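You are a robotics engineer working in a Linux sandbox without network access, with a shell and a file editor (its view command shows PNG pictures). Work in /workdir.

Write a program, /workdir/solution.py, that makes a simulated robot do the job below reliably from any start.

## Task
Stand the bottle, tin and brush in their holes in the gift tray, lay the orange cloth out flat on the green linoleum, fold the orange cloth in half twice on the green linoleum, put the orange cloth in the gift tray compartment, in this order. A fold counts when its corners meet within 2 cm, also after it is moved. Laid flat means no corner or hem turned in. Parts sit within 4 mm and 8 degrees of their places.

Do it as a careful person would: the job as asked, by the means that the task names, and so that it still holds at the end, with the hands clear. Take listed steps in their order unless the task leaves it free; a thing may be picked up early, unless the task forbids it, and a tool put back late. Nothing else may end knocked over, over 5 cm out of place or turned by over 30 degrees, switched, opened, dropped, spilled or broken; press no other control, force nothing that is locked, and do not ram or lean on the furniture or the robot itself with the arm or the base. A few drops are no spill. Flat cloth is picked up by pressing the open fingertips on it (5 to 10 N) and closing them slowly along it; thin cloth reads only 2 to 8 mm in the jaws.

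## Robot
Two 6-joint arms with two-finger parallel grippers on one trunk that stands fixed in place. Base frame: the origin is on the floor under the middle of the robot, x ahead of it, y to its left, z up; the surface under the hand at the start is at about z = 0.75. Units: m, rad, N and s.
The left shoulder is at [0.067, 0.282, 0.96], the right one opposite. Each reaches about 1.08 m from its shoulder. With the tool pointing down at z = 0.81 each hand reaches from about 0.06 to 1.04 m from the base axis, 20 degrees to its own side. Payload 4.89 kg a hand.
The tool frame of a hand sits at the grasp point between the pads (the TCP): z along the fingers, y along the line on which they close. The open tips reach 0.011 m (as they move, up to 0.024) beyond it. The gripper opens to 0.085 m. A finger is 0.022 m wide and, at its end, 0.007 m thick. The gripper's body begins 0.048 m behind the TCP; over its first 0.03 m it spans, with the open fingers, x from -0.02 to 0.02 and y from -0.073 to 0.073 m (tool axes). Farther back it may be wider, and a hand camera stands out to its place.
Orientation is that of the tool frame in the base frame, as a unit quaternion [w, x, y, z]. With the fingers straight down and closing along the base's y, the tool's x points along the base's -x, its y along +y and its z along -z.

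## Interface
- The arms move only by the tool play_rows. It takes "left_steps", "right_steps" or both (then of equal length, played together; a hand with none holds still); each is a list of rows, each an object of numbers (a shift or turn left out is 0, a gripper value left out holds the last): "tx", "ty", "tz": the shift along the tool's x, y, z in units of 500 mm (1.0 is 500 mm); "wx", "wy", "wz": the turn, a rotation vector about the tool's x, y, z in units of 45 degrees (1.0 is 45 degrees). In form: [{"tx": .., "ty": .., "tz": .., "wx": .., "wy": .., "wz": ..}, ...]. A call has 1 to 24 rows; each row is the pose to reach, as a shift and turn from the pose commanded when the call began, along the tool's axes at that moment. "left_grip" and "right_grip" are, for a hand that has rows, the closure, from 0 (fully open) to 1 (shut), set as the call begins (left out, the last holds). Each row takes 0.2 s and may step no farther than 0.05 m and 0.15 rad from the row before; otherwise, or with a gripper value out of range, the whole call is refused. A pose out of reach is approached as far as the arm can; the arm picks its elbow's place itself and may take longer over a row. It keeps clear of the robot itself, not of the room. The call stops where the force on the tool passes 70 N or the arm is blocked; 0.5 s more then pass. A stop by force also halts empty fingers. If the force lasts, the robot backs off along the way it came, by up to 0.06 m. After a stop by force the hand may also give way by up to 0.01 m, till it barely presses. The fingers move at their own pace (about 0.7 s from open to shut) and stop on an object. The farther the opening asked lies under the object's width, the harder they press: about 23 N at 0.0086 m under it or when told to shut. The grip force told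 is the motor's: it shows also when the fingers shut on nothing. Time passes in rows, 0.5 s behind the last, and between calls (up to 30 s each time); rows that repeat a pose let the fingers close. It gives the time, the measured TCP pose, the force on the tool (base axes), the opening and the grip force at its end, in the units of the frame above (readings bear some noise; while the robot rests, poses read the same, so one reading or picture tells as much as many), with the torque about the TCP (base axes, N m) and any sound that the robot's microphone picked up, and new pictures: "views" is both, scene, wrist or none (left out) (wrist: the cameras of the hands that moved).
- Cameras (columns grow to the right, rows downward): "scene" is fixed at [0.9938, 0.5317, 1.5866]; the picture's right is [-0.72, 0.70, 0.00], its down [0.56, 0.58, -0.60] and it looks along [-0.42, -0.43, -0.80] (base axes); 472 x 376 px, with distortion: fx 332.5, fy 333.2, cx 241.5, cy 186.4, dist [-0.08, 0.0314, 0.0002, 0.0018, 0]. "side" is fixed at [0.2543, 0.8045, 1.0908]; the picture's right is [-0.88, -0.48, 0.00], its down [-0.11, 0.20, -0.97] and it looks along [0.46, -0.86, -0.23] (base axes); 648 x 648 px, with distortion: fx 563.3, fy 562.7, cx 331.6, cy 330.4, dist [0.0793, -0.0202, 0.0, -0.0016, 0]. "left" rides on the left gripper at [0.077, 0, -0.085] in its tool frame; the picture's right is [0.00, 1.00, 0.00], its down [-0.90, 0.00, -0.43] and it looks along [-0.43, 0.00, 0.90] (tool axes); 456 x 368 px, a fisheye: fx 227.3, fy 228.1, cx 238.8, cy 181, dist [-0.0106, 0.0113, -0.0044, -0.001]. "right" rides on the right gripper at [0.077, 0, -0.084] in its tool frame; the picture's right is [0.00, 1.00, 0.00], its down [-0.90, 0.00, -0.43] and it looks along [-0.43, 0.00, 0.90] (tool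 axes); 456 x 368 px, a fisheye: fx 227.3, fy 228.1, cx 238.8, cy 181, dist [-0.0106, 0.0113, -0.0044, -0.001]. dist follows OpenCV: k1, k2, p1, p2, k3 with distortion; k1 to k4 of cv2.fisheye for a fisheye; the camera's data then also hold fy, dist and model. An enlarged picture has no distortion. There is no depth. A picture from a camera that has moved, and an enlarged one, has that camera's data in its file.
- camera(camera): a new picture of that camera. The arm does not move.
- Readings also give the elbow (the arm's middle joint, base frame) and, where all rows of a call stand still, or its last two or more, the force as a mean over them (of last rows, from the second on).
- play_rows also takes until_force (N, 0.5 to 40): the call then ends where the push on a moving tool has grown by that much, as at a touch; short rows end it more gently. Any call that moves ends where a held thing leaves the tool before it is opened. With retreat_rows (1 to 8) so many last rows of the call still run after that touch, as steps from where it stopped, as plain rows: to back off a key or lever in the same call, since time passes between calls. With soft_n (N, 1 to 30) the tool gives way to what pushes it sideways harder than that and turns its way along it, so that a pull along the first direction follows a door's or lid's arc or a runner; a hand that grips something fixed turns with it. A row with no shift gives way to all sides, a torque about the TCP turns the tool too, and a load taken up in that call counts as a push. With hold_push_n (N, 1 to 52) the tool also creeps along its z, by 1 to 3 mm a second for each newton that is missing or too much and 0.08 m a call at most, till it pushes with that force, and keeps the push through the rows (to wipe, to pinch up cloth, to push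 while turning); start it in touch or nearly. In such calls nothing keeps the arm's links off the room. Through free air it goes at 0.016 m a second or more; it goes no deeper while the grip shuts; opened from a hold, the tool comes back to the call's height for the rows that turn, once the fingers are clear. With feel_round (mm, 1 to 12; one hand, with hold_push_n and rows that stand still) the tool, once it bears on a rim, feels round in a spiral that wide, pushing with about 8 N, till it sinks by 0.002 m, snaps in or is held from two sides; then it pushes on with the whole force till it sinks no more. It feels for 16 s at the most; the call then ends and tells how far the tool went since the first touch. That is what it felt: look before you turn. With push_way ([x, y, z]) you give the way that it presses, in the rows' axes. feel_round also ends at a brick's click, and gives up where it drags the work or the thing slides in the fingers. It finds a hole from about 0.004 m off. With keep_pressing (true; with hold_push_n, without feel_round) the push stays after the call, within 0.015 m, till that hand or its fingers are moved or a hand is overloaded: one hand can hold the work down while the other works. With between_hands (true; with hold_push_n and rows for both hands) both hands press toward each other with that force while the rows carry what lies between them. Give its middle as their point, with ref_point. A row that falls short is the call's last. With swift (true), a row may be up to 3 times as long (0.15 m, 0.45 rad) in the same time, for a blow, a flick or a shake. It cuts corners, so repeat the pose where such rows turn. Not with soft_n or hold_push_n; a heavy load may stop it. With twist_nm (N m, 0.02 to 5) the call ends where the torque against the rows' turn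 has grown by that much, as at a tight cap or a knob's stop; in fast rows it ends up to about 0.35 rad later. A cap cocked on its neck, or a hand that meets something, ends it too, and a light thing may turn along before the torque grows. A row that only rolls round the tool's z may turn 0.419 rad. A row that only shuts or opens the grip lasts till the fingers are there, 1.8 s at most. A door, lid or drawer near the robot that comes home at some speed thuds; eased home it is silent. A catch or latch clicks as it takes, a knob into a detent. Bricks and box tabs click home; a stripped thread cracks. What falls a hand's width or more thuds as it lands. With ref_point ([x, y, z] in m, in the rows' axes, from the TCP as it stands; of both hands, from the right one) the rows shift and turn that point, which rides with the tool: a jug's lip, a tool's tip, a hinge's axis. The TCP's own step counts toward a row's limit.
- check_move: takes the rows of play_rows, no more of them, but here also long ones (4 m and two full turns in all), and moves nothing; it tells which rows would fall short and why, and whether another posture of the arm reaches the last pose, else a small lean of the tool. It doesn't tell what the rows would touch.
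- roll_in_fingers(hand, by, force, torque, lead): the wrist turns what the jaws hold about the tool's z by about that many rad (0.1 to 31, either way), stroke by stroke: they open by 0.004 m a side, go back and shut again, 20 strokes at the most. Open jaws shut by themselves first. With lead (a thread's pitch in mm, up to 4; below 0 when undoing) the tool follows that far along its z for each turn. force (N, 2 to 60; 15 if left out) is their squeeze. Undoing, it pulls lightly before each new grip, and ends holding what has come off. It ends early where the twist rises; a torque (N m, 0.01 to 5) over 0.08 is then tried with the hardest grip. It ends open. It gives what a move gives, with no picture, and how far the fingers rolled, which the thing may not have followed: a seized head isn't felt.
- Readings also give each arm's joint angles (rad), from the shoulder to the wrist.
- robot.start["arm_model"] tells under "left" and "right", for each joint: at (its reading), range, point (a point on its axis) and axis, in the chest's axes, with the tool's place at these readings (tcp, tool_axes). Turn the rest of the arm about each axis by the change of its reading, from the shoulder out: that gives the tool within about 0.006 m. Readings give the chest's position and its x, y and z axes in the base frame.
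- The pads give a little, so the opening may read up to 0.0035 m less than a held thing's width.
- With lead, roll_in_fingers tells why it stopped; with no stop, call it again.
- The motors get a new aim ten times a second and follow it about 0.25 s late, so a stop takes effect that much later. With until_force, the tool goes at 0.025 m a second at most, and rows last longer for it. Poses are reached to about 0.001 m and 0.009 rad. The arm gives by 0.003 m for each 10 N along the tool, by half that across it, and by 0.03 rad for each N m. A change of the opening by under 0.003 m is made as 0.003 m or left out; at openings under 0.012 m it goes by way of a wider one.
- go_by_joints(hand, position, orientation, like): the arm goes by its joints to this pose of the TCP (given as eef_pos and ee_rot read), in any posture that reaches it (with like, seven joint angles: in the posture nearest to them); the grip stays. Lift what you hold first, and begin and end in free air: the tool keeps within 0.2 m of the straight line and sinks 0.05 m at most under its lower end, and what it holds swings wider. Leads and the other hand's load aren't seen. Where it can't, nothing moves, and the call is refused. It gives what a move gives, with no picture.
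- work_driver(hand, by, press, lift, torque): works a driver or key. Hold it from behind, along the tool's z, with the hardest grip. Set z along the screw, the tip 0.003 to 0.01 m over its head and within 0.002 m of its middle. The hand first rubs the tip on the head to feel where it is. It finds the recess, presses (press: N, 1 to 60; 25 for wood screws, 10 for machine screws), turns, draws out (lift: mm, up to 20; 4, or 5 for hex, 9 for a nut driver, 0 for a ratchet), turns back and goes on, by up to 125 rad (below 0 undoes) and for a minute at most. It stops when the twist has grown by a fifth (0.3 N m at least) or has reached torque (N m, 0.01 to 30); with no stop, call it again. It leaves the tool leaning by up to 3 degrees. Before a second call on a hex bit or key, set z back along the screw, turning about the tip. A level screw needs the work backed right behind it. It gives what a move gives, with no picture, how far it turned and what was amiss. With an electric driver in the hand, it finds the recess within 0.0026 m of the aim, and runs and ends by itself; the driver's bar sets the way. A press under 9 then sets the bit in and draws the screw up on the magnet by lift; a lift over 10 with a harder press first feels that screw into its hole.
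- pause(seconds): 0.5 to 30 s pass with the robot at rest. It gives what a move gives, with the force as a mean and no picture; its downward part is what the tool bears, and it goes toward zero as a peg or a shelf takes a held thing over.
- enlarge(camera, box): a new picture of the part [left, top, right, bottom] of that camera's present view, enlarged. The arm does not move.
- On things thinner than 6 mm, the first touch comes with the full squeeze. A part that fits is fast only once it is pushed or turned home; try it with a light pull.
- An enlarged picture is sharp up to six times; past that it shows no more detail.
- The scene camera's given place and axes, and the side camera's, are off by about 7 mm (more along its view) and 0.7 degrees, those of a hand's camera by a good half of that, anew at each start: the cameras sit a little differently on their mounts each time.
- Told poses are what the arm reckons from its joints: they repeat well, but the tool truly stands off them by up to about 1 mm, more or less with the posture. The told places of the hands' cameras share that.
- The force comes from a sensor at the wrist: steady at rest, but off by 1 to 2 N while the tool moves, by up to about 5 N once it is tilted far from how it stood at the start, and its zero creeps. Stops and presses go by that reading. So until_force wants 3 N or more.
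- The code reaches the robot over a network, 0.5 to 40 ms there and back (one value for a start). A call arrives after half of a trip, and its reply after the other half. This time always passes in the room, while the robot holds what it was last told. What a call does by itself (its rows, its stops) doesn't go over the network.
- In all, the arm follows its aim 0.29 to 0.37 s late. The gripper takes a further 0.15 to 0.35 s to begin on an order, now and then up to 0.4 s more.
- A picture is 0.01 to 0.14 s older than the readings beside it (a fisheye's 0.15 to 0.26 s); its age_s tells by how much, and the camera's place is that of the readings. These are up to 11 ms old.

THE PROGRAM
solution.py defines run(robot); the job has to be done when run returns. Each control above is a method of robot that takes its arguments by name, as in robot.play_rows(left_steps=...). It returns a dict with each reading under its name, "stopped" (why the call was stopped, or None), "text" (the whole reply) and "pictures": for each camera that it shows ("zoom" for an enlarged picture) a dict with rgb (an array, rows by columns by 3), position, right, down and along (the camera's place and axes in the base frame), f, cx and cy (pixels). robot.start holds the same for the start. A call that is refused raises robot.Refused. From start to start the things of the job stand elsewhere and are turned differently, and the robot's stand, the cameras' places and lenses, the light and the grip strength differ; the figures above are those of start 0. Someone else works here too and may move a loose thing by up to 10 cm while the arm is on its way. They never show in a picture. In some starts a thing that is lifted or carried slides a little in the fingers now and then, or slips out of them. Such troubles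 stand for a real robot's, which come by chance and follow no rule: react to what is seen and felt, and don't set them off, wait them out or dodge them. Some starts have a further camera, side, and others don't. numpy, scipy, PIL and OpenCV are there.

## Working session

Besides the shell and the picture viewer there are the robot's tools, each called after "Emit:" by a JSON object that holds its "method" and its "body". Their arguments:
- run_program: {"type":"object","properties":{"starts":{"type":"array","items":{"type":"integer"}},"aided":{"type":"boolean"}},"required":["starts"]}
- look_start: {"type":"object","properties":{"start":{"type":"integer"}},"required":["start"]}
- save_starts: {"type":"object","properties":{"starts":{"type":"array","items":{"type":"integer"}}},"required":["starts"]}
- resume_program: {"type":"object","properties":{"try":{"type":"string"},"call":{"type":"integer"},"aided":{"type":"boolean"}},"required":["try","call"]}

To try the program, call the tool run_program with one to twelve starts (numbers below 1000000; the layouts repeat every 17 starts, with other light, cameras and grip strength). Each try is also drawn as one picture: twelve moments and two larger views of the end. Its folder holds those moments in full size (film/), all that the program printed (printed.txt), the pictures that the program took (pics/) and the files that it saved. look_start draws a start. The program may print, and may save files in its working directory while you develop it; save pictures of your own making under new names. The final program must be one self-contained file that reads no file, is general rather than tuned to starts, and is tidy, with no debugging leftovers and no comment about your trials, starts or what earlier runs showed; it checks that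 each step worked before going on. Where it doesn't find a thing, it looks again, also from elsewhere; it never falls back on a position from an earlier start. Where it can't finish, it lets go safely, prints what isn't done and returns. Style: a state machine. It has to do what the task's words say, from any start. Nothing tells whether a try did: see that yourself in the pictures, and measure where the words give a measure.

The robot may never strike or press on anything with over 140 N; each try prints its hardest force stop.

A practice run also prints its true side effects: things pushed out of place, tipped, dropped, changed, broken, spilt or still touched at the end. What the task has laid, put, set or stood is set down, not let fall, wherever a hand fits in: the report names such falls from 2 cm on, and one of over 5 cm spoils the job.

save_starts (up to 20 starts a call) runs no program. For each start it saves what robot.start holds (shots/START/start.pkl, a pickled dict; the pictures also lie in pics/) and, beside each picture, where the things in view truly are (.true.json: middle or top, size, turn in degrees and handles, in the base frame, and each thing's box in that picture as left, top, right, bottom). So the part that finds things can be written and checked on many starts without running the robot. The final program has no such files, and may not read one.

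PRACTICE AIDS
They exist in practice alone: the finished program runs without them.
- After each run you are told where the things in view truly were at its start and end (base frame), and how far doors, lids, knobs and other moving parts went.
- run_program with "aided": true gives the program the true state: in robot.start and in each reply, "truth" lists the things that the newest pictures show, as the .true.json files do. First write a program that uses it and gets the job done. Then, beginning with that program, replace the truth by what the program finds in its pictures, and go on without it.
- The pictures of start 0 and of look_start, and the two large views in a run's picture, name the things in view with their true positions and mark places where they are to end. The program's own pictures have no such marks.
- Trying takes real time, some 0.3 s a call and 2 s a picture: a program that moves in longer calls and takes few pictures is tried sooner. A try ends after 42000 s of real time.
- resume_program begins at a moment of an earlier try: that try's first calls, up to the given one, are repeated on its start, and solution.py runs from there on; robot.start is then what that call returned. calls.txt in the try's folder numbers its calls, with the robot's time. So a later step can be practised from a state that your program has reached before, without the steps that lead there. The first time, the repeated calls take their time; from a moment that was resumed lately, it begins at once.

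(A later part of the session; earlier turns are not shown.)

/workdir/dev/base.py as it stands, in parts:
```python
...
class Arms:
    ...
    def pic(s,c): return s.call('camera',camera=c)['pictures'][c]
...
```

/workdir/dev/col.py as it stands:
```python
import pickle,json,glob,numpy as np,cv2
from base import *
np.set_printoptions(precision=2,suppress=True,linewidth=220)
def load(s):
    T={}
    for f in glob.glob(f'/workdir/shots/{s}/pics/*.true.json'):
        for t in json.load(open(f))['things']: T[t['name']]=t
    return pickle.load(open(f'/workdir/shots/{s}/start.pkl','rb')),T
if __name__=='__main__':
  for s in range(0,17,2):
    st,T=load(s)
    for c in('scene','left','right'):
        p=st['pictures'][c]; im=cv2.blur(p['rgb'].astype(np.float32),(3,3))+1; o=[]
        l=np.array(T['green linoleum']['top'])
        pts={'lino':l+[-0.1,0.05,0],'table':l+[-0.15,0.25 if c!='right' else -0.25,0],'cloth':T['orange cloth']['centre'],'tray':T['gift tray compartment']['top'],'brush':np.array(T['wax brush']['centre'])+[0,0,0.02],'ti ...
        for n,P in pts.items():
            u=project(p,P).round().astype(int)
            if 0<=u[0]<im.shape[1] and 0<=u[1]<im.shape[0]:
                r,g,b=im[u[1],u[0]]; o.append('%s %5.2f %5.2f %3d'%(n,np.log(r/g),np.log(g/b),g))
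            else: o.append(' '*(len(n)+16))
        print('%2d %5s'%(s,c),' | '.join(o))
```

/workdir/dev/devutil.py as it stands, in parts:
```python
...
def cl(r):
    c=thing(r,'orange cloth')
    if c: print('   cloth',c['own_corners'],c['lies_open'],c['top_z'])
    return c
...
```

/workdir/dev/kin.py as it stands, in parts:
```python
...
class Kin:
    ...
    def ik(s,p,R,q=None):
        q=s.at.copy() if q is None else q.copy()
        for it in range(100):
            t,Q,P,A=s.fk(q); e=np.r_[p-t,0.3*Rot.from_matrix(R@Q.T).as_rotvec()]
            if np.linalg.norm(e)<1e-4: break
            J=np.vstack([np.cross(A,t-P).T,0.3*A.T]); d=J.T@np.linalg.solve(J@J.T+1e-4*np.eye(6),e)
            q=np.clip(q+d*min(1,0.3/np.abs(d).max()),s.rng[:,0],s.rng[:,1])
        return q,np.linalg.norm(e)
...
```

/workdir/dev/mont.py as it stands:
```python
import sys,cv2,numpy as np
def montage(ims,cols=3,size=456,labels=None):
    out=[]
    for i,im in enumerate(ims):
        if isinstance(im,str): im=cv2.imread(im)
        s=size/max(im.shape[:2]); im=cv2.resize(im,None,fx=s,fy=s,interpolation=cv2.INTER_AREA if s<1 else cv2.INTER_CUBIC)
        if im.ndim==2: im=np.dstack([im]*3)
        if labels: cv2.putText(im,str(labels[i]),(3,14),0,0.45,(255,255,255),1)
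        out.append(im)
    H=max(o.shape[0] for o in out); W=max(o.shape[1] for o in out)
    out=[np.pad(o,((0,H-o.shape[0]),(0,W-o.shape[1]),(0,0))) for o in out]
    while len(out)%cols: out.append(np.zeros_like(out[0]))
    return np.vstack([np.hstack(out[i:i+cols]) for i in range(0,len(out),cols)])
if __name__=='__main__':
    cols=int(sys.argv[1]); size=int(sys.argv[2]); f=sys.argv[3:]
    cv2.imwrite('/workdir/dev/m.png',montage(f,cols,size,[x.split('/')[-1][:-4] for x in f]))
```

```bash
cd /workdir/dev; cat > core.py <<'E'
import cv2
import numpy as np
from scipy import ndimage
from scipy.optimize import least_squares
from scipy.spatial.transform import Rotation

HANDS = ("left", "right")
UP = np.array([0.0, 0.0, 1.0])
DOWN = np.diag([-1.0, 1.0, -1.0])
FULL_OPENING = 0.0853
TABLE = 0.75


# ---------------------------------------------------------------- geometry

def unit(v):
    v = np.asarray(v, float)
    return v / (np.linalg.norm(v) + 1e-12)


def norm(v):
    return float(np.linalg.norm(v))


def heading(v):
    return float(np.arctan2(v[1], v[0]))


def way(angle):
    return np.array([np.cos(angle), np.sin(angle)])


def across(v):
    """The vector turned a quarter turn to the left."""
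    return np.array([-v[1], v[0]])


def wrap(angle, period=2 * np.pi):
    return (angle + period / 2) % period - period / 2


def at(xy, z):
    return np.array([xy[0], xy[1], z], float)


def spin(rotvec):
    return Rotation.from_rotvec(rotvec).as_matrix()


def tool(yaw=0.0, pitch=0.0):
    """Fingers down, turned by yaw and swung forward by pitch about the line on which they close."""
    return spin(UP * yaw) @ spin([0, -pitch, 0]) @ DOWN


def leaned(rot, toward, angle):
    """The orientation with the fingers swung by angle toward a level direction."""
    return spin(-angle * at(across(unit(toward)), 0)) @ rot


def tip_reach(opening):
    """How far the finger tips stand out beyond the TCP at this opening."""
    return float(np.interp(opening, [0, 0.02, 0.038, 0.06, 0.08, 0.0853],
                           [0.0245, 0.0245, 0.023, 0.0193, 0.013, 0.011]))


# ---------------------------------------------------------------- arms

class Arms:
    """Moves both arms in base coordinates and keeps the newest readings."""

    def __init__(self, robot):
        self.robot = robot
        self.last = robot.start
        self.links = {h: self._links(h) for h in HANDS}

    def _links(self, hand):
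        model = self.robot.start["arm_model"][hand]
        point = np.array(model["point"]) + self.robot.start["chest position"]
        side = unit(model["axis"][1])
        flat = lambda v: norm(v - side * (v @ side))
        return dict(base=point[0], offset=float((point[6] - point[0]) @ side),
                    length=flat(point[3] - point[0]) + flat(point[4] - point[3]),
                    wrist=flat(point[6] - point[4] - UP * (point[6][2] - point[4][2])),
                    hand=float(point[4][2] - model["tcp"][2] - self.robot.start["chest position"][2]))

    def spare_reach(self, hand, pos, rot):
        """How much farther the arm could stretch at this pose; below 0 it is out of reach."""
        link = self.links[hand]
        wrist = np.asarray(pos) - link["hand"] * rot[:, 2] - link["base"]
        turn = heading(wrist) - np.arcsin(np.clip(link["offset"] / norm(wrist[:2]), -1, 1))
        side = at(across(way(turn)), 0)
        ahead = unit(np.cross(rot[:, 2], side))
        return link["length"] - norm(wrist - link["offset"] * side - link["wrist"] * ahead)

    def pos(self, hand):
        return np.array(self.last[hand + "_eef_pos"], float)

    def rot(self, hand):
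        w, x, y, z = self.last[hand + "_ee_rot"]
        return Rotation.from_quat([x, y, z, w]).as_matrix()

    def opening(self, hand):
        return float(self.last[hand + "_width"])

    def force(self, hand):
        return np.array(self.last[hand + "_force"], float)

    def tips(self, hand):
        return self.pos(hand) + self.rot(hand)[:, 2] * tip_reach(self.opening(hand))

    def call(self, name, **args):
        reply = getattr(self.robot, name)(**args)
        if "left_eef_pos" in reply:
            self.last = reply
        return reply

    def _rows(self, hand, poses):
        pos, rot = self.pos(hand), self.rot(hand)
        rows = []
        for p, r in poses:
            shift = rot.T @ (p - pos) / 0.5
            turn = Rotation.from_matrix(rot.T @ r).as_rotvec() / (np.pi / 4)
            rows.append(dict(zip(("tx", "ty", "tz", "wx", "wy", "wz"), map(float, np.r_[shift, turn]))))
        return rows

    @staticmethod
    def _grips(hands, opening):
        if opening is None:
            return {}
        if not isinstance(opening, dict):
            opening = dict.fromkeys(hands, opening)
        return {h + "_grip": float(np.clip(1 - w / FULL_OPENING, 0, 1)) for h, w in opening.items()}

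    def go(self, *stops, step=0.047, opening=None, **options):
        """Goes through the stops: dicts of hand -> (position, orientation or None), with a step of their own if given."""
        hands = [h for h in HANDS if any(h in stop for stop in stops)]
        now = {h: (self.pos(h), self.rot(h)) for h in hands}
        path = {h: [] for h in hands}
        for stop in stops:
            legs, count = {}, 1
            for h in hands:
                p, r = stop.get(h, now[h])
                p, r = np.asarray(p, float), now[h][1] if r is None else r
                turn = Rotation.from_matrix(now[h][1].T @ r).as_rotvec()
                legs[h] = (now[h], p - now[h][0], turn)
                count = max(count, int(np.ceil(max(norm(p - now[h][0]) / stop.get("step", step), norm(turn) / 0.14))))
                now[h] = (p, r)
            for h, ((p, r), shift, turn) in legs.items():
                path[h] += [(p + shift * k / count, r @ spin(turn * k / count)) for k in range(1, count + 1)]
        for first in range(0, len(path[hands[0]]), 24):
            rows = {h + "_steps": self._rows(h, path[h][first:first + 24]) for h in hands}
            reply = self.call("play_rows", **rows, **self._grips(hands, opening), **options)
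            if reply.get("stopped"):
                break
            opening = None
        return reply

    def grip(self, hands, opening, rows=1, **options):
        steps = {h + "_steps": [{}] * rows for h in hands}
        return self.call("play_rows", **steps, **self._grips(hands, opening), **options)


# ---------------------------------------------------------------- pictures

def project(pic, points):
    """The pixels at which points of the base frame appear in a picture."""
    d = np.asarray(points, float) - pic["position"]
    x, y, z = d @ pic["right"], d @ pic["down"], d @ pic["along"]
    k = pic.get("dist")
    if pic.get("model") == "fisheye":
        r = np.hypot(x, y) + 1e-12
        t = np.arctan2(r, z)
        t = t * np.polyval([k[3], k[2], k[1], k[0], 1], t * t)
        u, v = x / r * t, y / r * t
    else:
        z = np.maximum(z, 1e-3)
        u, v = x / z, y / z
        if k is not None:
            r2 = np.minimum(u * u + v * v, 4)
            gain = np.polyval([k[4], k[1], k[0], 1], r2)
            u, v = (u * gain + 2 * k[2] * u * v + k[3] * (r2 + 2 * u * u),
                    v * gain + k[2] * (r2 + 2 * v * v) + 2 * k[3] * u * v)
    return np.stack([pic["cx"] + pic["f"] * u, pic["cy"] + pic.get("fy", pic["f"]) * v], -1)


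def backproject(pic, pixels, z):
    """Where the rays through pixels of an enlarged picture meet the level z."""
    pixels = np.asarray(pixels, float)
    u, v = (pixels[..., :1] - pic["cx"]) / pic["f"], (pixels[..., 1:] - pic["cy"]) / pic["f"]
    ray = pic["along"] + u * pic["right"] + v * pic["down"]
    return pic["position"] + ray * (z - pic["position"][2]) / ray[..., 2:]


class Plan:
    """A picture redrawn as seen from straight above on one level: rows follow x, columns y."""

    def __init__(self, pic, centre, half, z, cell=0.001):
        half = np.broadcast_to(half, 2)
        self.origin, self.cell, self.z = np.asarray(centre[:2], float) - half, cell, z
        self.eye = np.asarray(pic["position"])
        rows, cols = np.mgrid[:int(2 * half[0] / cell) + 1, :int(2 * half[1] / cell) + 1]
        xy = self.place(np.stack([cols, rows], -1))
        uv = project(pic, np.dstack([xy, np.full(rows.shape, z)])).astype(np.float32)
        height, width = pic["rgb"].shape[:2]
        self.seen = (uv[..., 0] >= 0) & (uv[..., 0] <= width - 1) & (uv[..., 1] >= 0) & (uv[..., 1] <= height - 1)
        self.rgb = cv2.remap(np.ascontiguousarray(pic["rgb"]), uv[..., 0], uv[..., 1], cv2.INTER_LINEAR)

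    def place(self, pixels):
        return self.origin + np.asarray(pixels, float)[..., ::-1] * self.cell

    def pixel(self, xy):
        return ((np.asarray(xy, float)[..., :2] - self.origin) / self.cell)[..., ::-1]

    def sample(self, image, xy):
        pixels = self.pixel(xy)
        return ndimage.map_coordinates(image.astype(np.float32), [pixels[..., 1].ravel(), pixels[..., 0].ravel()],
                                       order=1).reshape(pixels.shape[:-1])


def tints(rgb, blur=0.8):
    """Redness, yellowness and brightness of each pixel."""
    smooth = cv2.GaussianBlur(rgb.astype(np.float32), (0, 0), blur) + 2
    r, g, b = np.moveaxis(np.log(smooth), -1, 0)
    return r - g, g - b, smooth.max(-1)
E
cat > clothvis.py <<'E'


def cloth_mask(plan, cast=0.0):
    red, yellow, bright = tints(plan.rgb)
    red = red - cast
    weak = ((red > 0.27) & (bright > 35) & plan.seen).astype(np.uint8)
    weak = cv2.morphologyEx(weak, cv2.MORPH_CLOSE, np.ones((3, 3), np.uint8))
    labels, count = ndimage.label(weak)
    if not count:
        return weak > 0
    score = ndimage.sum((red > 0.42) & (yellow > 0.55), labels, np.arange(1, count + 1))
    return ndimage.binary_fill_holes(labels == 1 + int(np.argmax(score)))


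def outline(plan, mask, spacing=0.001):
    """The mask's border as evenly spaced points, with the inside on their left."""
    border = max(cv2.findContours(mask.astype(np.uint8), cv2.RETR_EXTERNAL, cv2.CHAIN_APPROX_NONE)[0], key=len)
    line = ndimage.gaussian_filter1d(plan.place(border[:, 0]), 1.0, axis=0, mode="wrap")
    if np.sum(line[:, 0] * np.roll(line[:, 1], -1) - line[:, 1] * np.roll(line[:, 0], -1)) < 0:
        line = line[::-1]
    line = np.vstack([line, line[:1]])
    run = np.r_[0, np.cumsum(np.linalg.norm(np.diff(line, axis=0), axis=1))]
    s = np.arange(0, run[-1], spacing)
    return np.c_[np.interp(s, run, line[:, 0]), np.interp(s, run, line[:, 1])]


def fit_line(points):
    middle = points.mean(0)
    direction = np.linalg.svd(points - middle, full_matrices=False)[2][0]
    return middle, direction * np.sign(direction @ (points[-1] - points[0]))


def straight_run(line, index, sense, slack=0.004):
    """How many points from index on the outline stays near a straight chord."""
    best = 8
    for count in range(12, min(300, len(line) // 2), 4):
        part = line[(index + sense * np.arange(3, count)) % len(line)]
        if np.abs((part - part[0]) @ across(unit(part[-1] - part[0]))).max() > slack * (0.5 + count / 150):
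            break
        best = count
    return best


def find_corners(line):
    ahead, behind = np.roll(line, -12, 0) - line, line - np.roll(line, 12, 0)
    turn = np.arctan2(behind[:, 0] * ahead[:, 1] - behind[:, 1] * ahead[:, 0], np.sum(ahead * behind, 1))
    corners = []
    for i in np.flatnonzero((turn > 0.7) & (turn == ndimage.maximum_filter1d(turn, 21, mode="wrap"))):
        runs = [straight_run(line, i, sense) for sense in (1, -1)]
        (a, u), (b, v) = [fit_line(line[(i + sense * np.arange(3, min(run, 30))) % len(line)])
                          for sense, run in zip((1, -1), runs)]
        tip = a + u * np.linalg.lstsq(np.c_[u, -v], b - a, rcond=None)[0][0]
        blunt = float(np.linalg.norm(line - tip, axis=1).min())
        corners.append(dict(index=int(i), xy=tip if blunt < 0.004 else line[i], hems=(u, v), inward=unit(u + v), blunt=blunt,
                            runs=(runs[0] / 1000, runs[1] / 1000), angle=float(np.arccos(np.clip(u @ v, -1, 1)))))
    return corners
E
cat > devutil2.py <<'E'

import pickle
np.set_printoptions(precision=3,suppress=True,linewidth=200)
E
grep '^_L=' devutil.py >> devutil2.py; cat >> devutil2.py <<'E'
def layout(s): return int(np.argmin(np.linalg.norm(_L-np.array(s['left_eef_pos'][:2]),axis=1)))
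def thing(r,name):
    for x in r.get('truth',[]):
        if x['name']==name: return x
_n=[0]
def keep(tag,**d):
    _n[0]+=1; pickle.dump(d,open('d%03d_%s.pkl'%(_n[0],tag),'wb'))
_log=open('log.txt','w')
def log(*a): print(*a,file=_log,flush=True)
E
cat > t1.py <<'E'
exec(open('core.py').read()+open('clothvis.py').read())
from col import load
from mont import montage
from kin import Kin
st,T=load(0)
class Rb: start=st
A=Arms(Rb); print(A.links)
for h in HANDS:
  K=Kin(st,h)
  for p,R in(([0.85,0.05,0.78],tool()),([0.8,0.05,1.0],tool(0.5,0.4)),([0.9,-0.05,0.9],tool(-1.5,0.4))):
    q,e=K.ik(np.array(p),R); print(h,A.spare_reach(h,p,R),e,0.8167-np.sqrt(.425**2+.392**2+2*.425*.392*np.cos(q[2])))
ims=[]
for s in range(0,17,2):
    st,T=load(s); c=T['orange cloth']
    P=Plan(st['pictures']['left'],c['centre'],0.16,0.752); m=cloth_mask(P); L=outline(P,m); im=P.rgb[:,:,::-1].copy()
    cv2.polylines(im,[P.pixel(L).round().astype(np.int32)],True,(255,0,0))
    for k in find_corners(L): cv2.circle(im,tuple(P.pixel(k['xy']).round().astype(int)),4,(0,255,0))
    for i,k in enumerate(c['own_corners']): cv2.putText(im,str(i),tuple(P.pixel(k).round().astype(int)),0,.4,(255,255,255))
    ims.append(im)
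cv2.imwrite('m.png',montage(ims,5,300))
E
python3 t1.py
```

```text
{'left': {'base': array([0.06, 0.42, 0.96]), 'offset': -0.1340724494609538, 'length': 0.8169775711727985, 'wrist': 0.09992449437990478, 'hand': 0.24209999999999998}, 'right': {'base': array([ 0.06, -0.42,  0.96]), 'offset': 0.13401739645789867, 'length': 0.8168716341936457, 'wrist': 0.10013214894519898, 'hand': 0.2419}}
left 0.05228780406341382 1.1638460146699557e-05 0.05212531485082594
left 0.10682808715226244 1.4507931234028055e-05 0.10665661996015074
left -0.0021755747216710697 0.035058838382425746 -0.00017574566142886106
right 0.005128673417060026 8.248109410502697e-05 0.004877314270848365
right 0.10194948112414803 1.607072822698046e-05 0.10165091799709958
right -0.04612914668452883 0.3618091196933237 -0.00017574566142886106
```

View /workdir/dev/m.png

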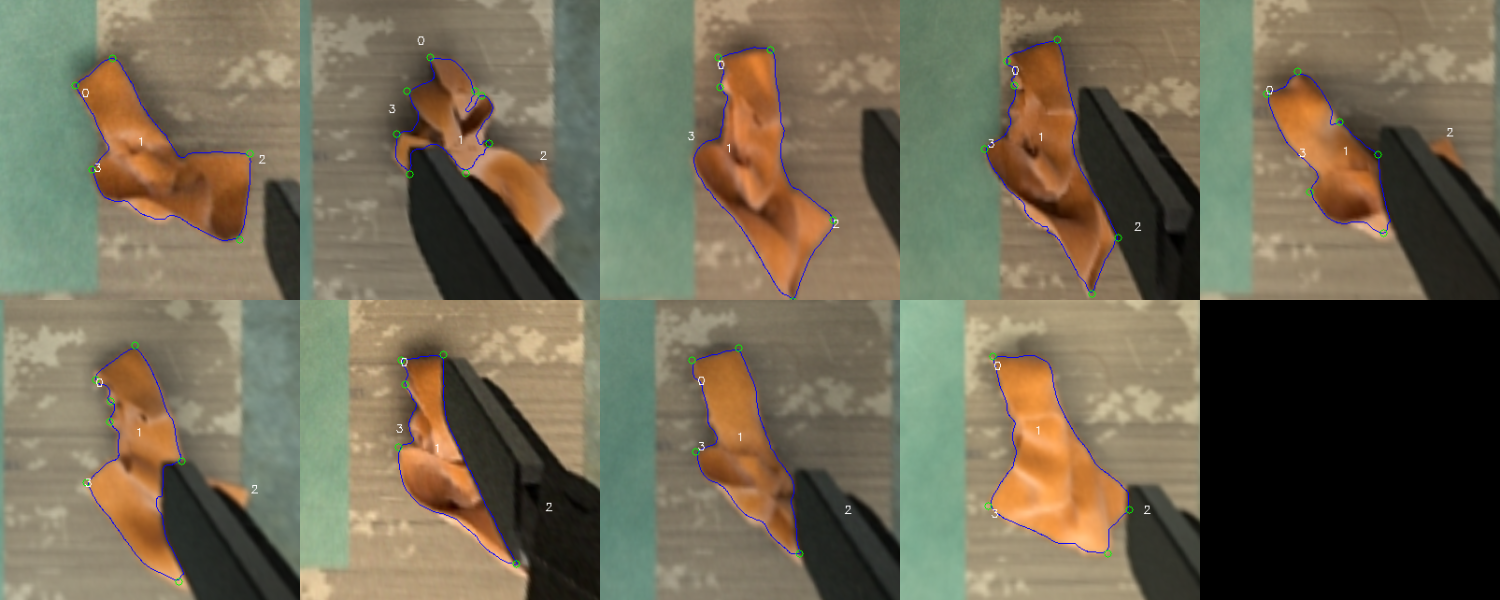

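```bash
cd /workdir/dev; cat > b1.py <<'E'

class Exp:
    def __init__(s,robot):
        s.A=A=Arms(robot); s.k=layout(robot.start); s.mount={}
        for h in HANDS:
            p=robot.start['pictures'][h]; R=A.rot(h)
            s.mount[h]=dict(p,position=R.T@(p['position']-A.pos(h)),**{a:R.T@p[a] for a in('right','down','along')})
        s.cast={}
    def cam(s,h):
        m=s.mount[h]; R=s.A.rot(h)
        return dict(m,position=s.A.pos(h)+R@m['position'],**{a:R@m[a] for a in('right','down','along')})
    def zoom(s,h,c,half,tag,z=0.752):
        half=np.broadcast_to(half,2)
        g=np.array([[c[0]+i*half[0],c[1]+j*half[1],z] for i in(-1,0,1) for j in(-1,0,1)])
        u=project(s.cam(h),g); lo=np.maximum(u.min(0),[40,0]); hi=np.minimum(u.max(0),[430,300])
        r=s.A.call('enlarge',camera=h,box=[int(lo[0]),int(lo[1]),int(hi[0]),int(hi[1])])
        pic=r['pictures']['zoom']; t=thing(r,'orange cloth')
        keep(tag,pic=pic,truth=r.get('truth'),c=np.array(c),half=half,hand=h,pos=s.A.pos(h),rot=s.A.rot(h))
        return pic,t
    def look(s,h,c,half,tag):
        pic,t=s.zoom(h,c,half,tag); P=Plan(pic,c,half,0.752); m=cloth_mask(P,-0.02); L=outline(P,m)
        s.oc=np.array(t['own_corners']); s.t=t
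        log(tag,s.A.last['time'],s.oc.tolist(),t['lies_open'],t['top_z'],'area',m.sum()/1e6)
        return P,m,L,find_corners(L)
    def view(s,h,c,z=1.05):
        p=at(c,z); R=tool(); b=s.A.links[h]['base']
        while s.A.spare_reach(h,p,R)<0.015: p[:2]-=0.01*unit((p-b)[:2])
        return p,R
    def corner(s,C,i,default):
        xy=s.oc[i,:2]
        near=[c for c in C if norm(c['xy']-xy)<0.014 and 1.0<c['angle']<2.1]
        if near: return dict(min(near,key=lambda c:norm(c['xy']-xy)),xy=xy,seen=True)
        d=unit(default); return dict(xy=xy,inward=d,hems=(unit(d-across(d)),unit(d+across(d))),seen=False)
    def pinch(s,jobs,tag,w,shift=True,fast=False,f=7):
        """jobs: hand -> (inner finger xy, inward, sign)"""
        A=s.A; hs=list(jobs); P={};R={}
        for h,(q,d,sg) in jobs.items():
            yaw=wrap(heading(d*sg)-np.pi/2); c=q-d*w/2
            for pitch in (0,0.1,0.2,0.3,0.4,0.5):
                opts=[tool(yaw,pitch*e) for e in(1,-1)]
                pos=[at(c,0.751+0.011*np.sin(pitch))-r[:,2]*tip_reach(w) for r in opts]
                sp=[A.spare_reach(h,p+UP*0.05,r) for p,r in zip(pos,opts)]; i=int(np.argmax(sp))
                if sp[i]>0.008: break
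            P[h],R[h]=pos[i],opts[i]; log('  plan',h,c,'yaw',yaw,'pitch',pitch,sp[i])
        A.go({h:(P[h]+UP*0.08,R[h]) for h in hs},opening=w)
        A.go({h:(P[h]+UP*0.02,R[h]) for h in hs},dict(step=0.009,**{h:(P[h]+UP*0.003,R[h]) for h in hs}))
        A.grip(hs,w,2,hold_push_n=f); log('  press',A.last['time'],[(A.tips(h),A.force(h)) for h in hs],A.last.get('stopped'))
        ws=[0] if fast else list(np.linspace(w,0,4)[1:]); now=w
        for ww in ws:
            n=3 if fast else 1
            a={h+'_steps':A._rows(h,[(A.pos(h)+at(jobs[h][1],0)*(now-ww)/2*shift*min(k+1,n)/n,A.rot(h)) for k in range(n+1)]) for h in hs}
            A.call('play_rows',**a,**A._grips(hs,ww),hold_push_n=f); now=ww
            log('  close',A.last['time'],[(A.tips(h),A.force(h),A.opening(h),A.last[h+'_grasp_force']) for h in hs],A.last.get('stopped'))
        A.go({h:(A.pos(h)+UP*0.012,None) for h in hs},opening=0)
        ok={h:A.opening(h)>0.0005 for h in hs}
        log(tag,'pinched',[(A.opening(h),A.last[h+'_grasp_force']) for h in hs]); s.res.append('%s:%s'%(tag,','.join('%.1f'%(A.opening(h)*1000) for h in hs)))
        return ok
    def corner_job(s,c,h,mode,a,toward=None):
        if mode=='diag': d=c['inward']; q=c['xy']+d*a
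        else:
            i=int(np.argmax([u@toward for u in c['hems']])); d=c['hems'][i]; q=c['xy']+d*a+c['hems'][1-i]*0.016
        return q,d,(-1 if h=='left' else 1)
    def side(s,tag):
        try:
            r=s.A.call('camera',camera='side'); t=thing(r,'orange cloth'); keep(tag,pic=r['pictures']['side'],truth=r.get('truth'))
            if t: log(tag,t['own_corners'])
        except Exception as e: log(e)
    def stretch(s,tag,far=0.03):
        A=s.A; d0=norm(A.pos('left')-A.pos('right')); u=unit(A.pos('left')-A.pos('right'))
        r=A.go(dict(left=(A.pos('left')+u*far,None),step=0.003),until_force=3)
        log(tag,'stretch',d0,norm(A.pos('left')-A.pos('right')),A.force('left'),A.force('right'),A.opening('left'),A.opening('right'),bool(r.get('stopped')))
    def pair(s,mid,z,d,Rs,back=0.0):
        return {h:(at([mid[0],mid[1]+sg*d/2],z)-Rs[h][:,2]*0.0245,Rs[h]) for h,sg in(('left',1),('right',-1))}
    def run(s):
        A=s.A; k=s.k; st=A.robot.start; s.res=[]
        lino=np.array(thing(st,'green linoleum')['top']); xl,yl=lino[:2]
        tray=np.array(thing(st,'oak gift tray')['centre']); c=np.array(thing(st,'orange cloth')['centre'])
        mode=('diag','hem')[k%2]; a=(0.045,0.04)[k%2]; w=a+(0.012,-0.004,0.025)[k%3]; fast=k%4==3
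        log(mode,a,w,fast)
        park=(np.array([0.55,yl-0.25,1.05]),tool())
        # calibration views and the heap
        for yaw,z in((1.0,1.0),(-1.0,1.08),(0,1.06)):
            pr=np.array([0.70,yl-0.30,max(z,1.04)]); pl=np.array([c[0]+0.01,c[1],z-0.04])
            A.go(dict(left=(pl,tool(yaw)),right=(pr,tool(yaw))))
            s.zoom('right',pr,0.2,'calR'); s.zoom('left',c,0.15,'calL')
        s.zoom('right',tray,0.19,'tray')
        for tries in range(3):
            P,m,L,C=s.look('left',c,0.17,'heap')
            cn=s.corner(C,2,[0.7,-0.7])
            if s.pinch({'left':s.corner_job(cn,'left',mode,a,[0,-1])},'C2',w+0.012*tries,fast=fast and not tries)['left']: break
            A.go(dict(left=s.view('left',c,1.0)),opening=0.085)
        else: return
        anchor=2; RL=tool(0 if mode=='diag' else -0.3); x0=xl-0.06
        for rnd in range(3):
            p=A.pos('left')
            A.go(dict(left=(at([p[0]-0.03,p[1]-0.03],1.0),None),right=park),dict(left=(at([x0,yl],1.15),RL)),step=0.04)
            s.side('hang')
            A.go(dict(left=(at([x0,yl+0.12],1.07),RL)),dict(left=(at([x0,yl+0.39],0.80),RL),right=s.view('right',[x0,yl+0.1])),step=0.035)
            P,m,L,C=s.look('right',[x0,yl+0.18],(0.16,0.24),'kite'); s.zoom('right',[x0,yl+0.08],0.11,'tip')
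            i0=int(np.argmax(np.linalg.norm(L-A.pos('left')[:2],axis=1))); best=None
            for sense in(1,-1):
                i=(i0+sense*85)%len(L); seg=L[(i+np.arange(-14,15))%len(L)]; d=across(fit_line(seg)[1])
                sc=abs(across(unit(L[i0]-A.pos('left')[:2]))@(L[i]-L[i0]))
                if best is None or sc>best[0]: best=(sc,L[i],d)
            _,e,d=best
            if not s.pinch({'right':(e+d*0.033,d,1)},'P',0.033+max(w-a,0.008)+0.01*rnd)['right']:
                A.go(dict(right=(A.pos('right')+UP*0.1,None)),opening=0.085); continue
            pl,pr=A.tips('left'),A.tips('right'); d=norm(pl-pr); turn=np.pi/2-heading(pl-pr)
            Rs={h:spin(UP*turn)@A.rot(h) for h in HANDS}; ym=yl+0.14
            A.go(s.pair([0.58,ym],1.02,d-0.01,Rs),step=0.035); s.stretch('P',0.05); s.side('two')
            d=norm(A.tips('left')-A.tips('right'))-0.006
            A.go(s.pair([0.66,ym],0.90,d,Rs),s.pair([xl+0.05,ym],0.775,d,Rs),step=0.03)
            A.grip(['right'],0.04,2)
            A.go(dict(right=(A.pos('right')+UP*0.06,None)),dict(right=s.view('right',[xl-0.05,yl+0.08])))
            A.grip(['right'],0.085,2)
            P,m,L,C=s.look('right',[xl-0.04,yl+0.13],(0.19,0.22),'wedge')
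            opts=[s.corner(C,i,[1,0]) for i in(1,3)]; opts=[o for o in opts if o['seen']]
            if not opts: s.res.append('noadj'); continue
            cn=min(opts,key=lambda o:o['xy'][0])
            u=unit(A.tips('left')[:2]-cn['xy'])
            if not s.pinch({'right':s.corner_job(cn,'right',mode,a,u)},'C3',w+0.01*rnd,fast=fast and not rnd)['right']:
                A.go(dict(right=(A.pos('right')+UP*0.1,None)),opening=0.085); continue
            break
        else: return
        for rnd in range(3):
            pl,pr=A.tips('left'),A.tips('right'); d=norm(pl-pr); ym=yl+0.075
            Rs={'left':tool(0.785 if mode=='diag' else 0),'right':tool(-0.785 if mode=='diag' else 0)}
            Rs={h:leaned(Rs[h],[1,0],0.5) for h in HANDS}
            mid=(pl+pr)/2; u=unit(pl-pr)
            A.go({h:(A.pos(h)+UP*0.1,None) for h in HANDS},s.pair([xl+0.11,ym],1.03,d-0.012,Rs),step=0.035); s.stretch('flat',0.035); s.side('curtain')
            d=norm(A.tips('left')-A.tips('right'))-0.005
            A.go(s.pair([xl+0.06,ym],0.955,d,Rs),s.pair([xl-0.09,ym],0.80,d,Rs),s.pair([xl-0.135,ym],0.765,d,Rs),step=0.03)
            A.grip(HANDS,0.035,2)
            A.go({h:(A.pos(h)-A.rot(h)[:,2]*0.05+UP*0.02,None) for h in HANDS},dict(left=s.view('left',[xl-0.03,ym]),right=(np.array([0.6,yl-0.25,1.0]),tool())))
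            A.grip(HANDS,0.085,2)
            P,m,L,C=s.look('left',[xl-0.04,ym],0.18,'flat'); s.res.append('open%.2f'%s.t['lies_open'])
            ctr=s.oc[:,:2].mean(0); sides=np.linalg.norm(s.oc-np.roll(s.oc,1,0),axis=1); log(sides)
            if sides.min()>0.22 and s.t['lies_open']>0.85: break
            cs=[s.corner(C,i,ctr-s.oc[i,:2]) for i in range(4)]
            prs=[(i,(i+1)%4) for i in range(4) if cs[i]['seen'] and cs[(i+1)%4]['seen'] and norm(cs[i]['xy']-cs[(i+1)%4]['xy'])>0.2]
            if not prs: return
            i,j=max(prs,key=lambda p:abs(s.oc[p[0],1]-s.oc[p[1],1])); 
            if s.oc[i,1]<s.oc[j,1]: i,j=j,i
            u=unit(cs[j]['xy']-cs[i]['xy'])
            ok=s.pinch({'left':s.corner_job(cs[i],'left',mode,a,u),'right':s.corner_job(cs[j],'right',mode,a,-u)},'re',w)
            if not all(ok.values()): return
        else: return
        # first fold
        order=np.argsort(s.oc[:,0]); near=sorted(order[:2],key=lambda i:-s.oc[i,1]); far=sorted(order[2:],key=lambda i:-s.oc[i,1])
        fm=('diag','perp','hem')[(k//2)%3]; tilt=(0.8,0.4)[(k//6)%2]; log('fold',fm,tilt); s.res.append('%s/%.1f'%(fm,tilt))
        ex=unit(s.oc[near,:2].mean(0)-s.oc[far,:2].mean(0)); ey=unit(s.oc[far[1],:2]-s.oc[far[0],:2]); jobs={}
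        for h,i,sg in(('left',0,1),('right',1,-1)):
            cn=dict(xy=s.oc[far[i],:2],inward=unit(ex+sg*ey),hems=(ex,sg*ey))
            jobs[h]=s.corner_job(cn,h,'diag' if fm=='diag' else 'hem',0.045 if fm=='diag' else 0.036,ex if fm=='perp' else sg*ey)
        ww=(0.045 if fm=='diag' else 0.036)+(w-a)
        ok=s.pinch(jobs,'F1',ww)
        if not all(ok.values()): return
        s.fold({h:(jobs[h][0],s.oc[far[i],:2],s.oc[near[i],:2]) for h,i in(('left',0),('right',1))},ex,tilt,'f1')
        A.go(dict(left=s.view('left',[xl-0.08,ym],1.0),right=(np.array([0.6,yl-0.25,1.0]),tool())),opening=0.085)
        P,m,L,C=s.look('left',[xl-0.08,ym],0.17,'fold1')
        s.res.append('err %s'%[(s.oc[far[i]]-s.oc[near[i]]).round(3).tolist() for i in(0,1)])
        # second fold
        rect=cv2.minAreaRect((L*1000).astype(np.float32)); B=cv2.boxPoints(rect)/1000; B=B[np.argsort(B[:,1])]
        e0,e1=B[:2].mean(0),B[2:].mean(0); u=unit(e1-e0); off=-abs(across(u))*np.array([1,0])*(0,0.02)[k%2]
        q=e0+off+u*0.04
        if not s.pinch({'left':(q,u,1)},'F2',0.04+max(w-a,0.008))['left']: return
        s.fold({'left':(q,e0+off,e1+off)},u,tilt,'f2')
        A.go(dict(left=s.view('left',[xl-0.1,ym+0.06],0.97)),opening=0.085)
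        P,m,L,C=s.look('left',[xl-0.1,ym+0.05],0.13,'fold2')
        s.res.append('spread %.3f'%max(norm(p-q) for p in s.oc for q in s.oc))
        # carry
        B=cv2.boxPoints(cv2.minAreaRect((L*1000).astype(np.float32)))/1000; ctr=B.mean(0); stack=s.oc[:,:2].mean(0)
        cm=('mid','spine','corner','middiag')[k%4]; s.res.append(cm)
        if cm=='mid': job=(ctr+u*0.04,u,1); ww=0.08; shift=False
        elif cm=='middiag': d=unit(ctr-stack); job=(ctr+d*0.02,d,-1); ww=0.08; shift=False
        elif cm=='spine': job=(ctr-u*0.02,u,1); ww=0.06; shift=True
        else: d=unit(ctr-stack); job=(stack+d*0.055,d,-1); ww=0.075; shift=True
        A.go(dict(left=(np.array([0.55,yl+0.45,1.05]),tool()),right=s.view('right',ctr,0.95)))
        if not s.pinch({'right':job},'carry',ww,shift=shift)['right']: return
        comp=thing(st,'gift tray compartment'); goal=np.array(comp['top'][:2]); rel=A.tips('right')[:2]-ctr
        turn=wrap(np.radians(comp['yaw'])-heading(u),np.pi/2); R=spin(UP*turn)@A.rot('right'); rel=(spin(UP*turn)@at(rel,0))[:2]
        g=goal+rel; drag=unit(rel)*(0.0 if cm=='mid' else 0.07)
        A.go(dict(right=(A.pos('right')+UP*0.15,None)),dict(right=(at(g-drag,0.90 if cm!='corner' else 0.93),R)),step=0.035); s.side('carried')
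        A.go(dict(right=(at(g-drag*0.3,0.83),R)),dict(right=(at(g,0.79),R)),step=0.02)
        A.grip(['right'],0.05,3)
        A.go(dict(right=(A.pos('right')+UP*0.08,None)),dict(right=s.view('right',goal,1.0)))
        A.grip(['right'],0.085,2)
        P,m,L,C=s.look('right',goal,0.13,'done')
        s.res.append('spread %.3f'%max(norm(p-q) for p in s.oc for q in s.oc))
    def fold(s,jobs,ex,tilt,tag):
        A=s.A; stops=[]; R0={h:A.rot(h) for h in jobs}
        for t in np.linspace(0,1,13)[1:]:
            stop={}
            for h,(q,c0,c1) in jobs.items():
                r=q-c0; end=c1+r-2*(r@ex)*ex; span=norm(end-q)
                xy=q+(end-q)*(1-np.cos(np.pi*t))/2; z=0.762+0.006*t+0.36*span*np.sin(np.pi*t)
                R=leaned(R0[h],-ex,tilt*t); stop[h]=(at(xy,z)-R[:,2]*0.0245,R)
            stops.append(stop)
        A.go(*stops,step=0.03); s.side(tag+'held')
        A.grip(list(jobs),0.03,2)
        A.go({h:(A.pos(h)-A.rot(h)[:,2]*0.04+at(ex,0)*0.015+UP*0.01,None) for h in jobs},{h:(A.pos(h)-A.rot(h)[:,2]*0.05+UP*0.08,None) for h in jobs},step=0.02)
def run(robot):
    E=Exp(robot)
    try: E.run()
    except Exception as e:
        import traceback; log(traceback.format_exc()); print(repr(e)[:200])
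    print(' '.join(E.res))
E
cat core.py clothvis.py devutil2.py b1.py > ../solution.py
cat > fake.py <<'E'
"""a kinematic stand-in for the robot: catches slips of the pen before a real run"""
import numpy as np, pickle, json, glob, cv2
from scipy.spatial.transform import Rotation as Rot
class Fake:
    class Refused(Exception): pass
    def __init__(s,k):
        from col import load
        s.start,s.T=load(k); s.start['truth']=list(s.T.values()); s.s={a:b for a,b in s.start.items() if a not in('pictures','arm_model')}; s.n=0
        s.cloth=None
    def R(s,h): w,x,y,z=s.s[h+'_ee_rot']; return Rot.from_quat([x,y,z,w]).as_matrix()
    def play_rows(s,**k):
        for h in('left','right'):
            if h+'_steps' not in k: continue
            rows=k[h+'_steps']; assert 1<=len(rows)<=24; R=s.R(h); p=np.array(s.s[h+'_eef_pos']); pt=np.zeros(3); pr=Rot.identity()
            for r in rows:
                t=np.array([r.get(a,0) for a in('tx','ty','tz')])*.5; w=Rot.from_rotvec(np.array([r.get(a,0) for a in('wx','wy','wz')])*np.pi/4)
                assert np.linalg.norm(t-pt)<=.05 and (pr.inv()*w).magnitude()<=.15; pt,pr=t,w
                if hasattr(s,'A') and s.A.spare_reach(h,p+R@t,R@w.as_matrix())<0: print('reach',h,p+R@t)
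            s.s[h+'_eef_pos']=list(p+R@t); q=Rot.from_matrix(R@w.as_matrix()).as_quat(); s.s[h+'_ee_rot']=[q[3],*q[:3]]
            if h+'_grip' in k: s.s[h+'_width']=max(0.002,0.0853*(1-k[h+'_grip']))
        s.s['time']+=len(rows)*.2+.5
        return dict(s.s)
    def camera(s,camera): return dict(s.s,pictures={camera:s.start['pictures'][camera]})
    def enlarge(s,camera,box):
        l=np.array(s.T['green linoleum']['top']); c=l[:2]+[-0.04,0.07]
        oc=np.array([[*(c+np.array(d)*.125),.751] for d in((-1,-1),(1,-1),(1,1),(-1,1))]); s.T['orange cloth'].update(own_corners=oc.tolist(),lies_open=1.0)
        im=np.zeros((456,456,3),np.uint8)+np.uint8([110,150,130]); im[128:328,128:328]=[200,120,50]
        pic=dict(position=np.array([*c,1.152]),right=np.array([0,1.,0]),down=np.array([1.,0,0]),along=np.array([0,0,-1.]),f=320.,cx=227.5,cy=227.5,rgb=im)
        return dict(s.s,pictures={'zoom':pic},truth=list(s.T.values()))
E
mkdir -p /tmp/f && cd /tmp/f && PYTHONPATH=/workdir/dev:/workdir python3 -c "
import solution,fake
for k in (0,1,2,3):
    F=fake.Fake(k); F.A=solution.Arms(F); solution.run(F); print(F.s['time'])
" | uniq -w 11; grep -A12 Trace log.txt
```

```text
Traceback (most recent call last):
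  File "<string>", line 2, in <module>
    import solution,fake
  File "/workdir/solution.py", line 1, in <module>
    import cv2
ModuleNotFoundError: No module named 'cv2'
grep: log.txt: No such file or directory
```

```bash
cd /tmp/f && PYTHONPATH=$PYTHONPATH:/workdir/dev:/workdir python3 -c "
import solution,fake
for k in (0,1,2,3):
    F=fake.Fake(k); F.A=solution.Arms(F); solution.run(F); print(F.s['time'])
" | uniq -w 11; grep -A12 Trace log.txt
```

```text
C2:2.0 P:2.0 C3:2.0 open1.00 diag/0.8 F1:2.0,2.0 err [[0.25, 0.0, 0.0], [0.25, 0.0, 0.0]] F2:2.0 spread 0.354 mid carry:2.0 spread 0.354
113.10000000000008
C2:2.0 P:2.0 C3:2.0 open1.00 diag/0.8 F1:2.0,2.0 err [[0.25, 0.0, 0.0], [0.25, 0.0, 0.0]] F2:2.0 spread 0.354 spine carry:2.0 spread 0.354
110.70000000000006
ValueError('max() iterable argument is empty')
C2:2.0 P:2.0 C3:2.0 open1.00 perp/0.8 F1:2.0,2.0 err [[0.25, 0.0, 0.0], [0.25, 0.0, 0.0]] F2:2.0 spread 0.354 corner carry:2.0
121.70000000000007
ValueError('max() iterable argument is empty')
C2:2.0 P:2.0 C3:2.0 open1.00 perp/0.8 F1:2.0,2.0 err [[0.25, 0.0, 0.0], [0.25, 0.0, 0.0]] F2:2.0 spread 0.354 middiag carry:2.0
116.50000000000009
Traceback (most recent call last):
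  File "/workdir/solution.py", line 497, in run
    try: E.run()
         ~~~~~^^
  File "/workdir/solution.py", line 481, in run
    P,m,L,C=s.look('right',goal,0.13,'done')
            ~~~~~~^^^^^^^^^^^^^^^^^^^^^^^^^^
  File "/workdir/solution.py", line 314, in look
    pic,t=s.zoom(h,c,half,tag); P=Plan(pic,c,half,0.752); m=cloth_mask(P,-0.02); L=outline(P,m)
                                                                                   ~~~~~~~^^^^^
  File "/workdir/solution.py", line 241, in outline
    border = max(cv2.findContours(mask.astype(np.uint8), cv2.RETR_EXTERNAL, cv2.CHAIN_APPROX_NONE)[0], key=len)
ValueError: max() iterable argument is empty
--
Traceback (most recent call last):
  File "/workdir/solution.py", line 497, in run
    try: E.run()
         ~~~~~^^
  File "/workdir/solution.py", line 481, in run
    P,m,L,C=s.look('right',goal,0.13,'done')
            ~~~~~~^^^^^^^^^^^^^^^^^^^^^^^^^^
  File "/workdir/solution.py", line 314, in look
    pic,t=s.zoom(h,c,half,tag); P=Plan(pic,c,half,0.752); m=cloth_mask(P,-0.02); L=outline(P,m)
                                                                                   ~~~~~~~^^^^^
  File "/workdir/solution.py", line 241, in outline
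    border = max(cv2.findContours(mask.astype(np.uint8), cv2.RETR_EXTERNAL, cv2.CHAIN_APPROX_NONE)[0], key=len)
ValueError: max() iterable argument is empty
```

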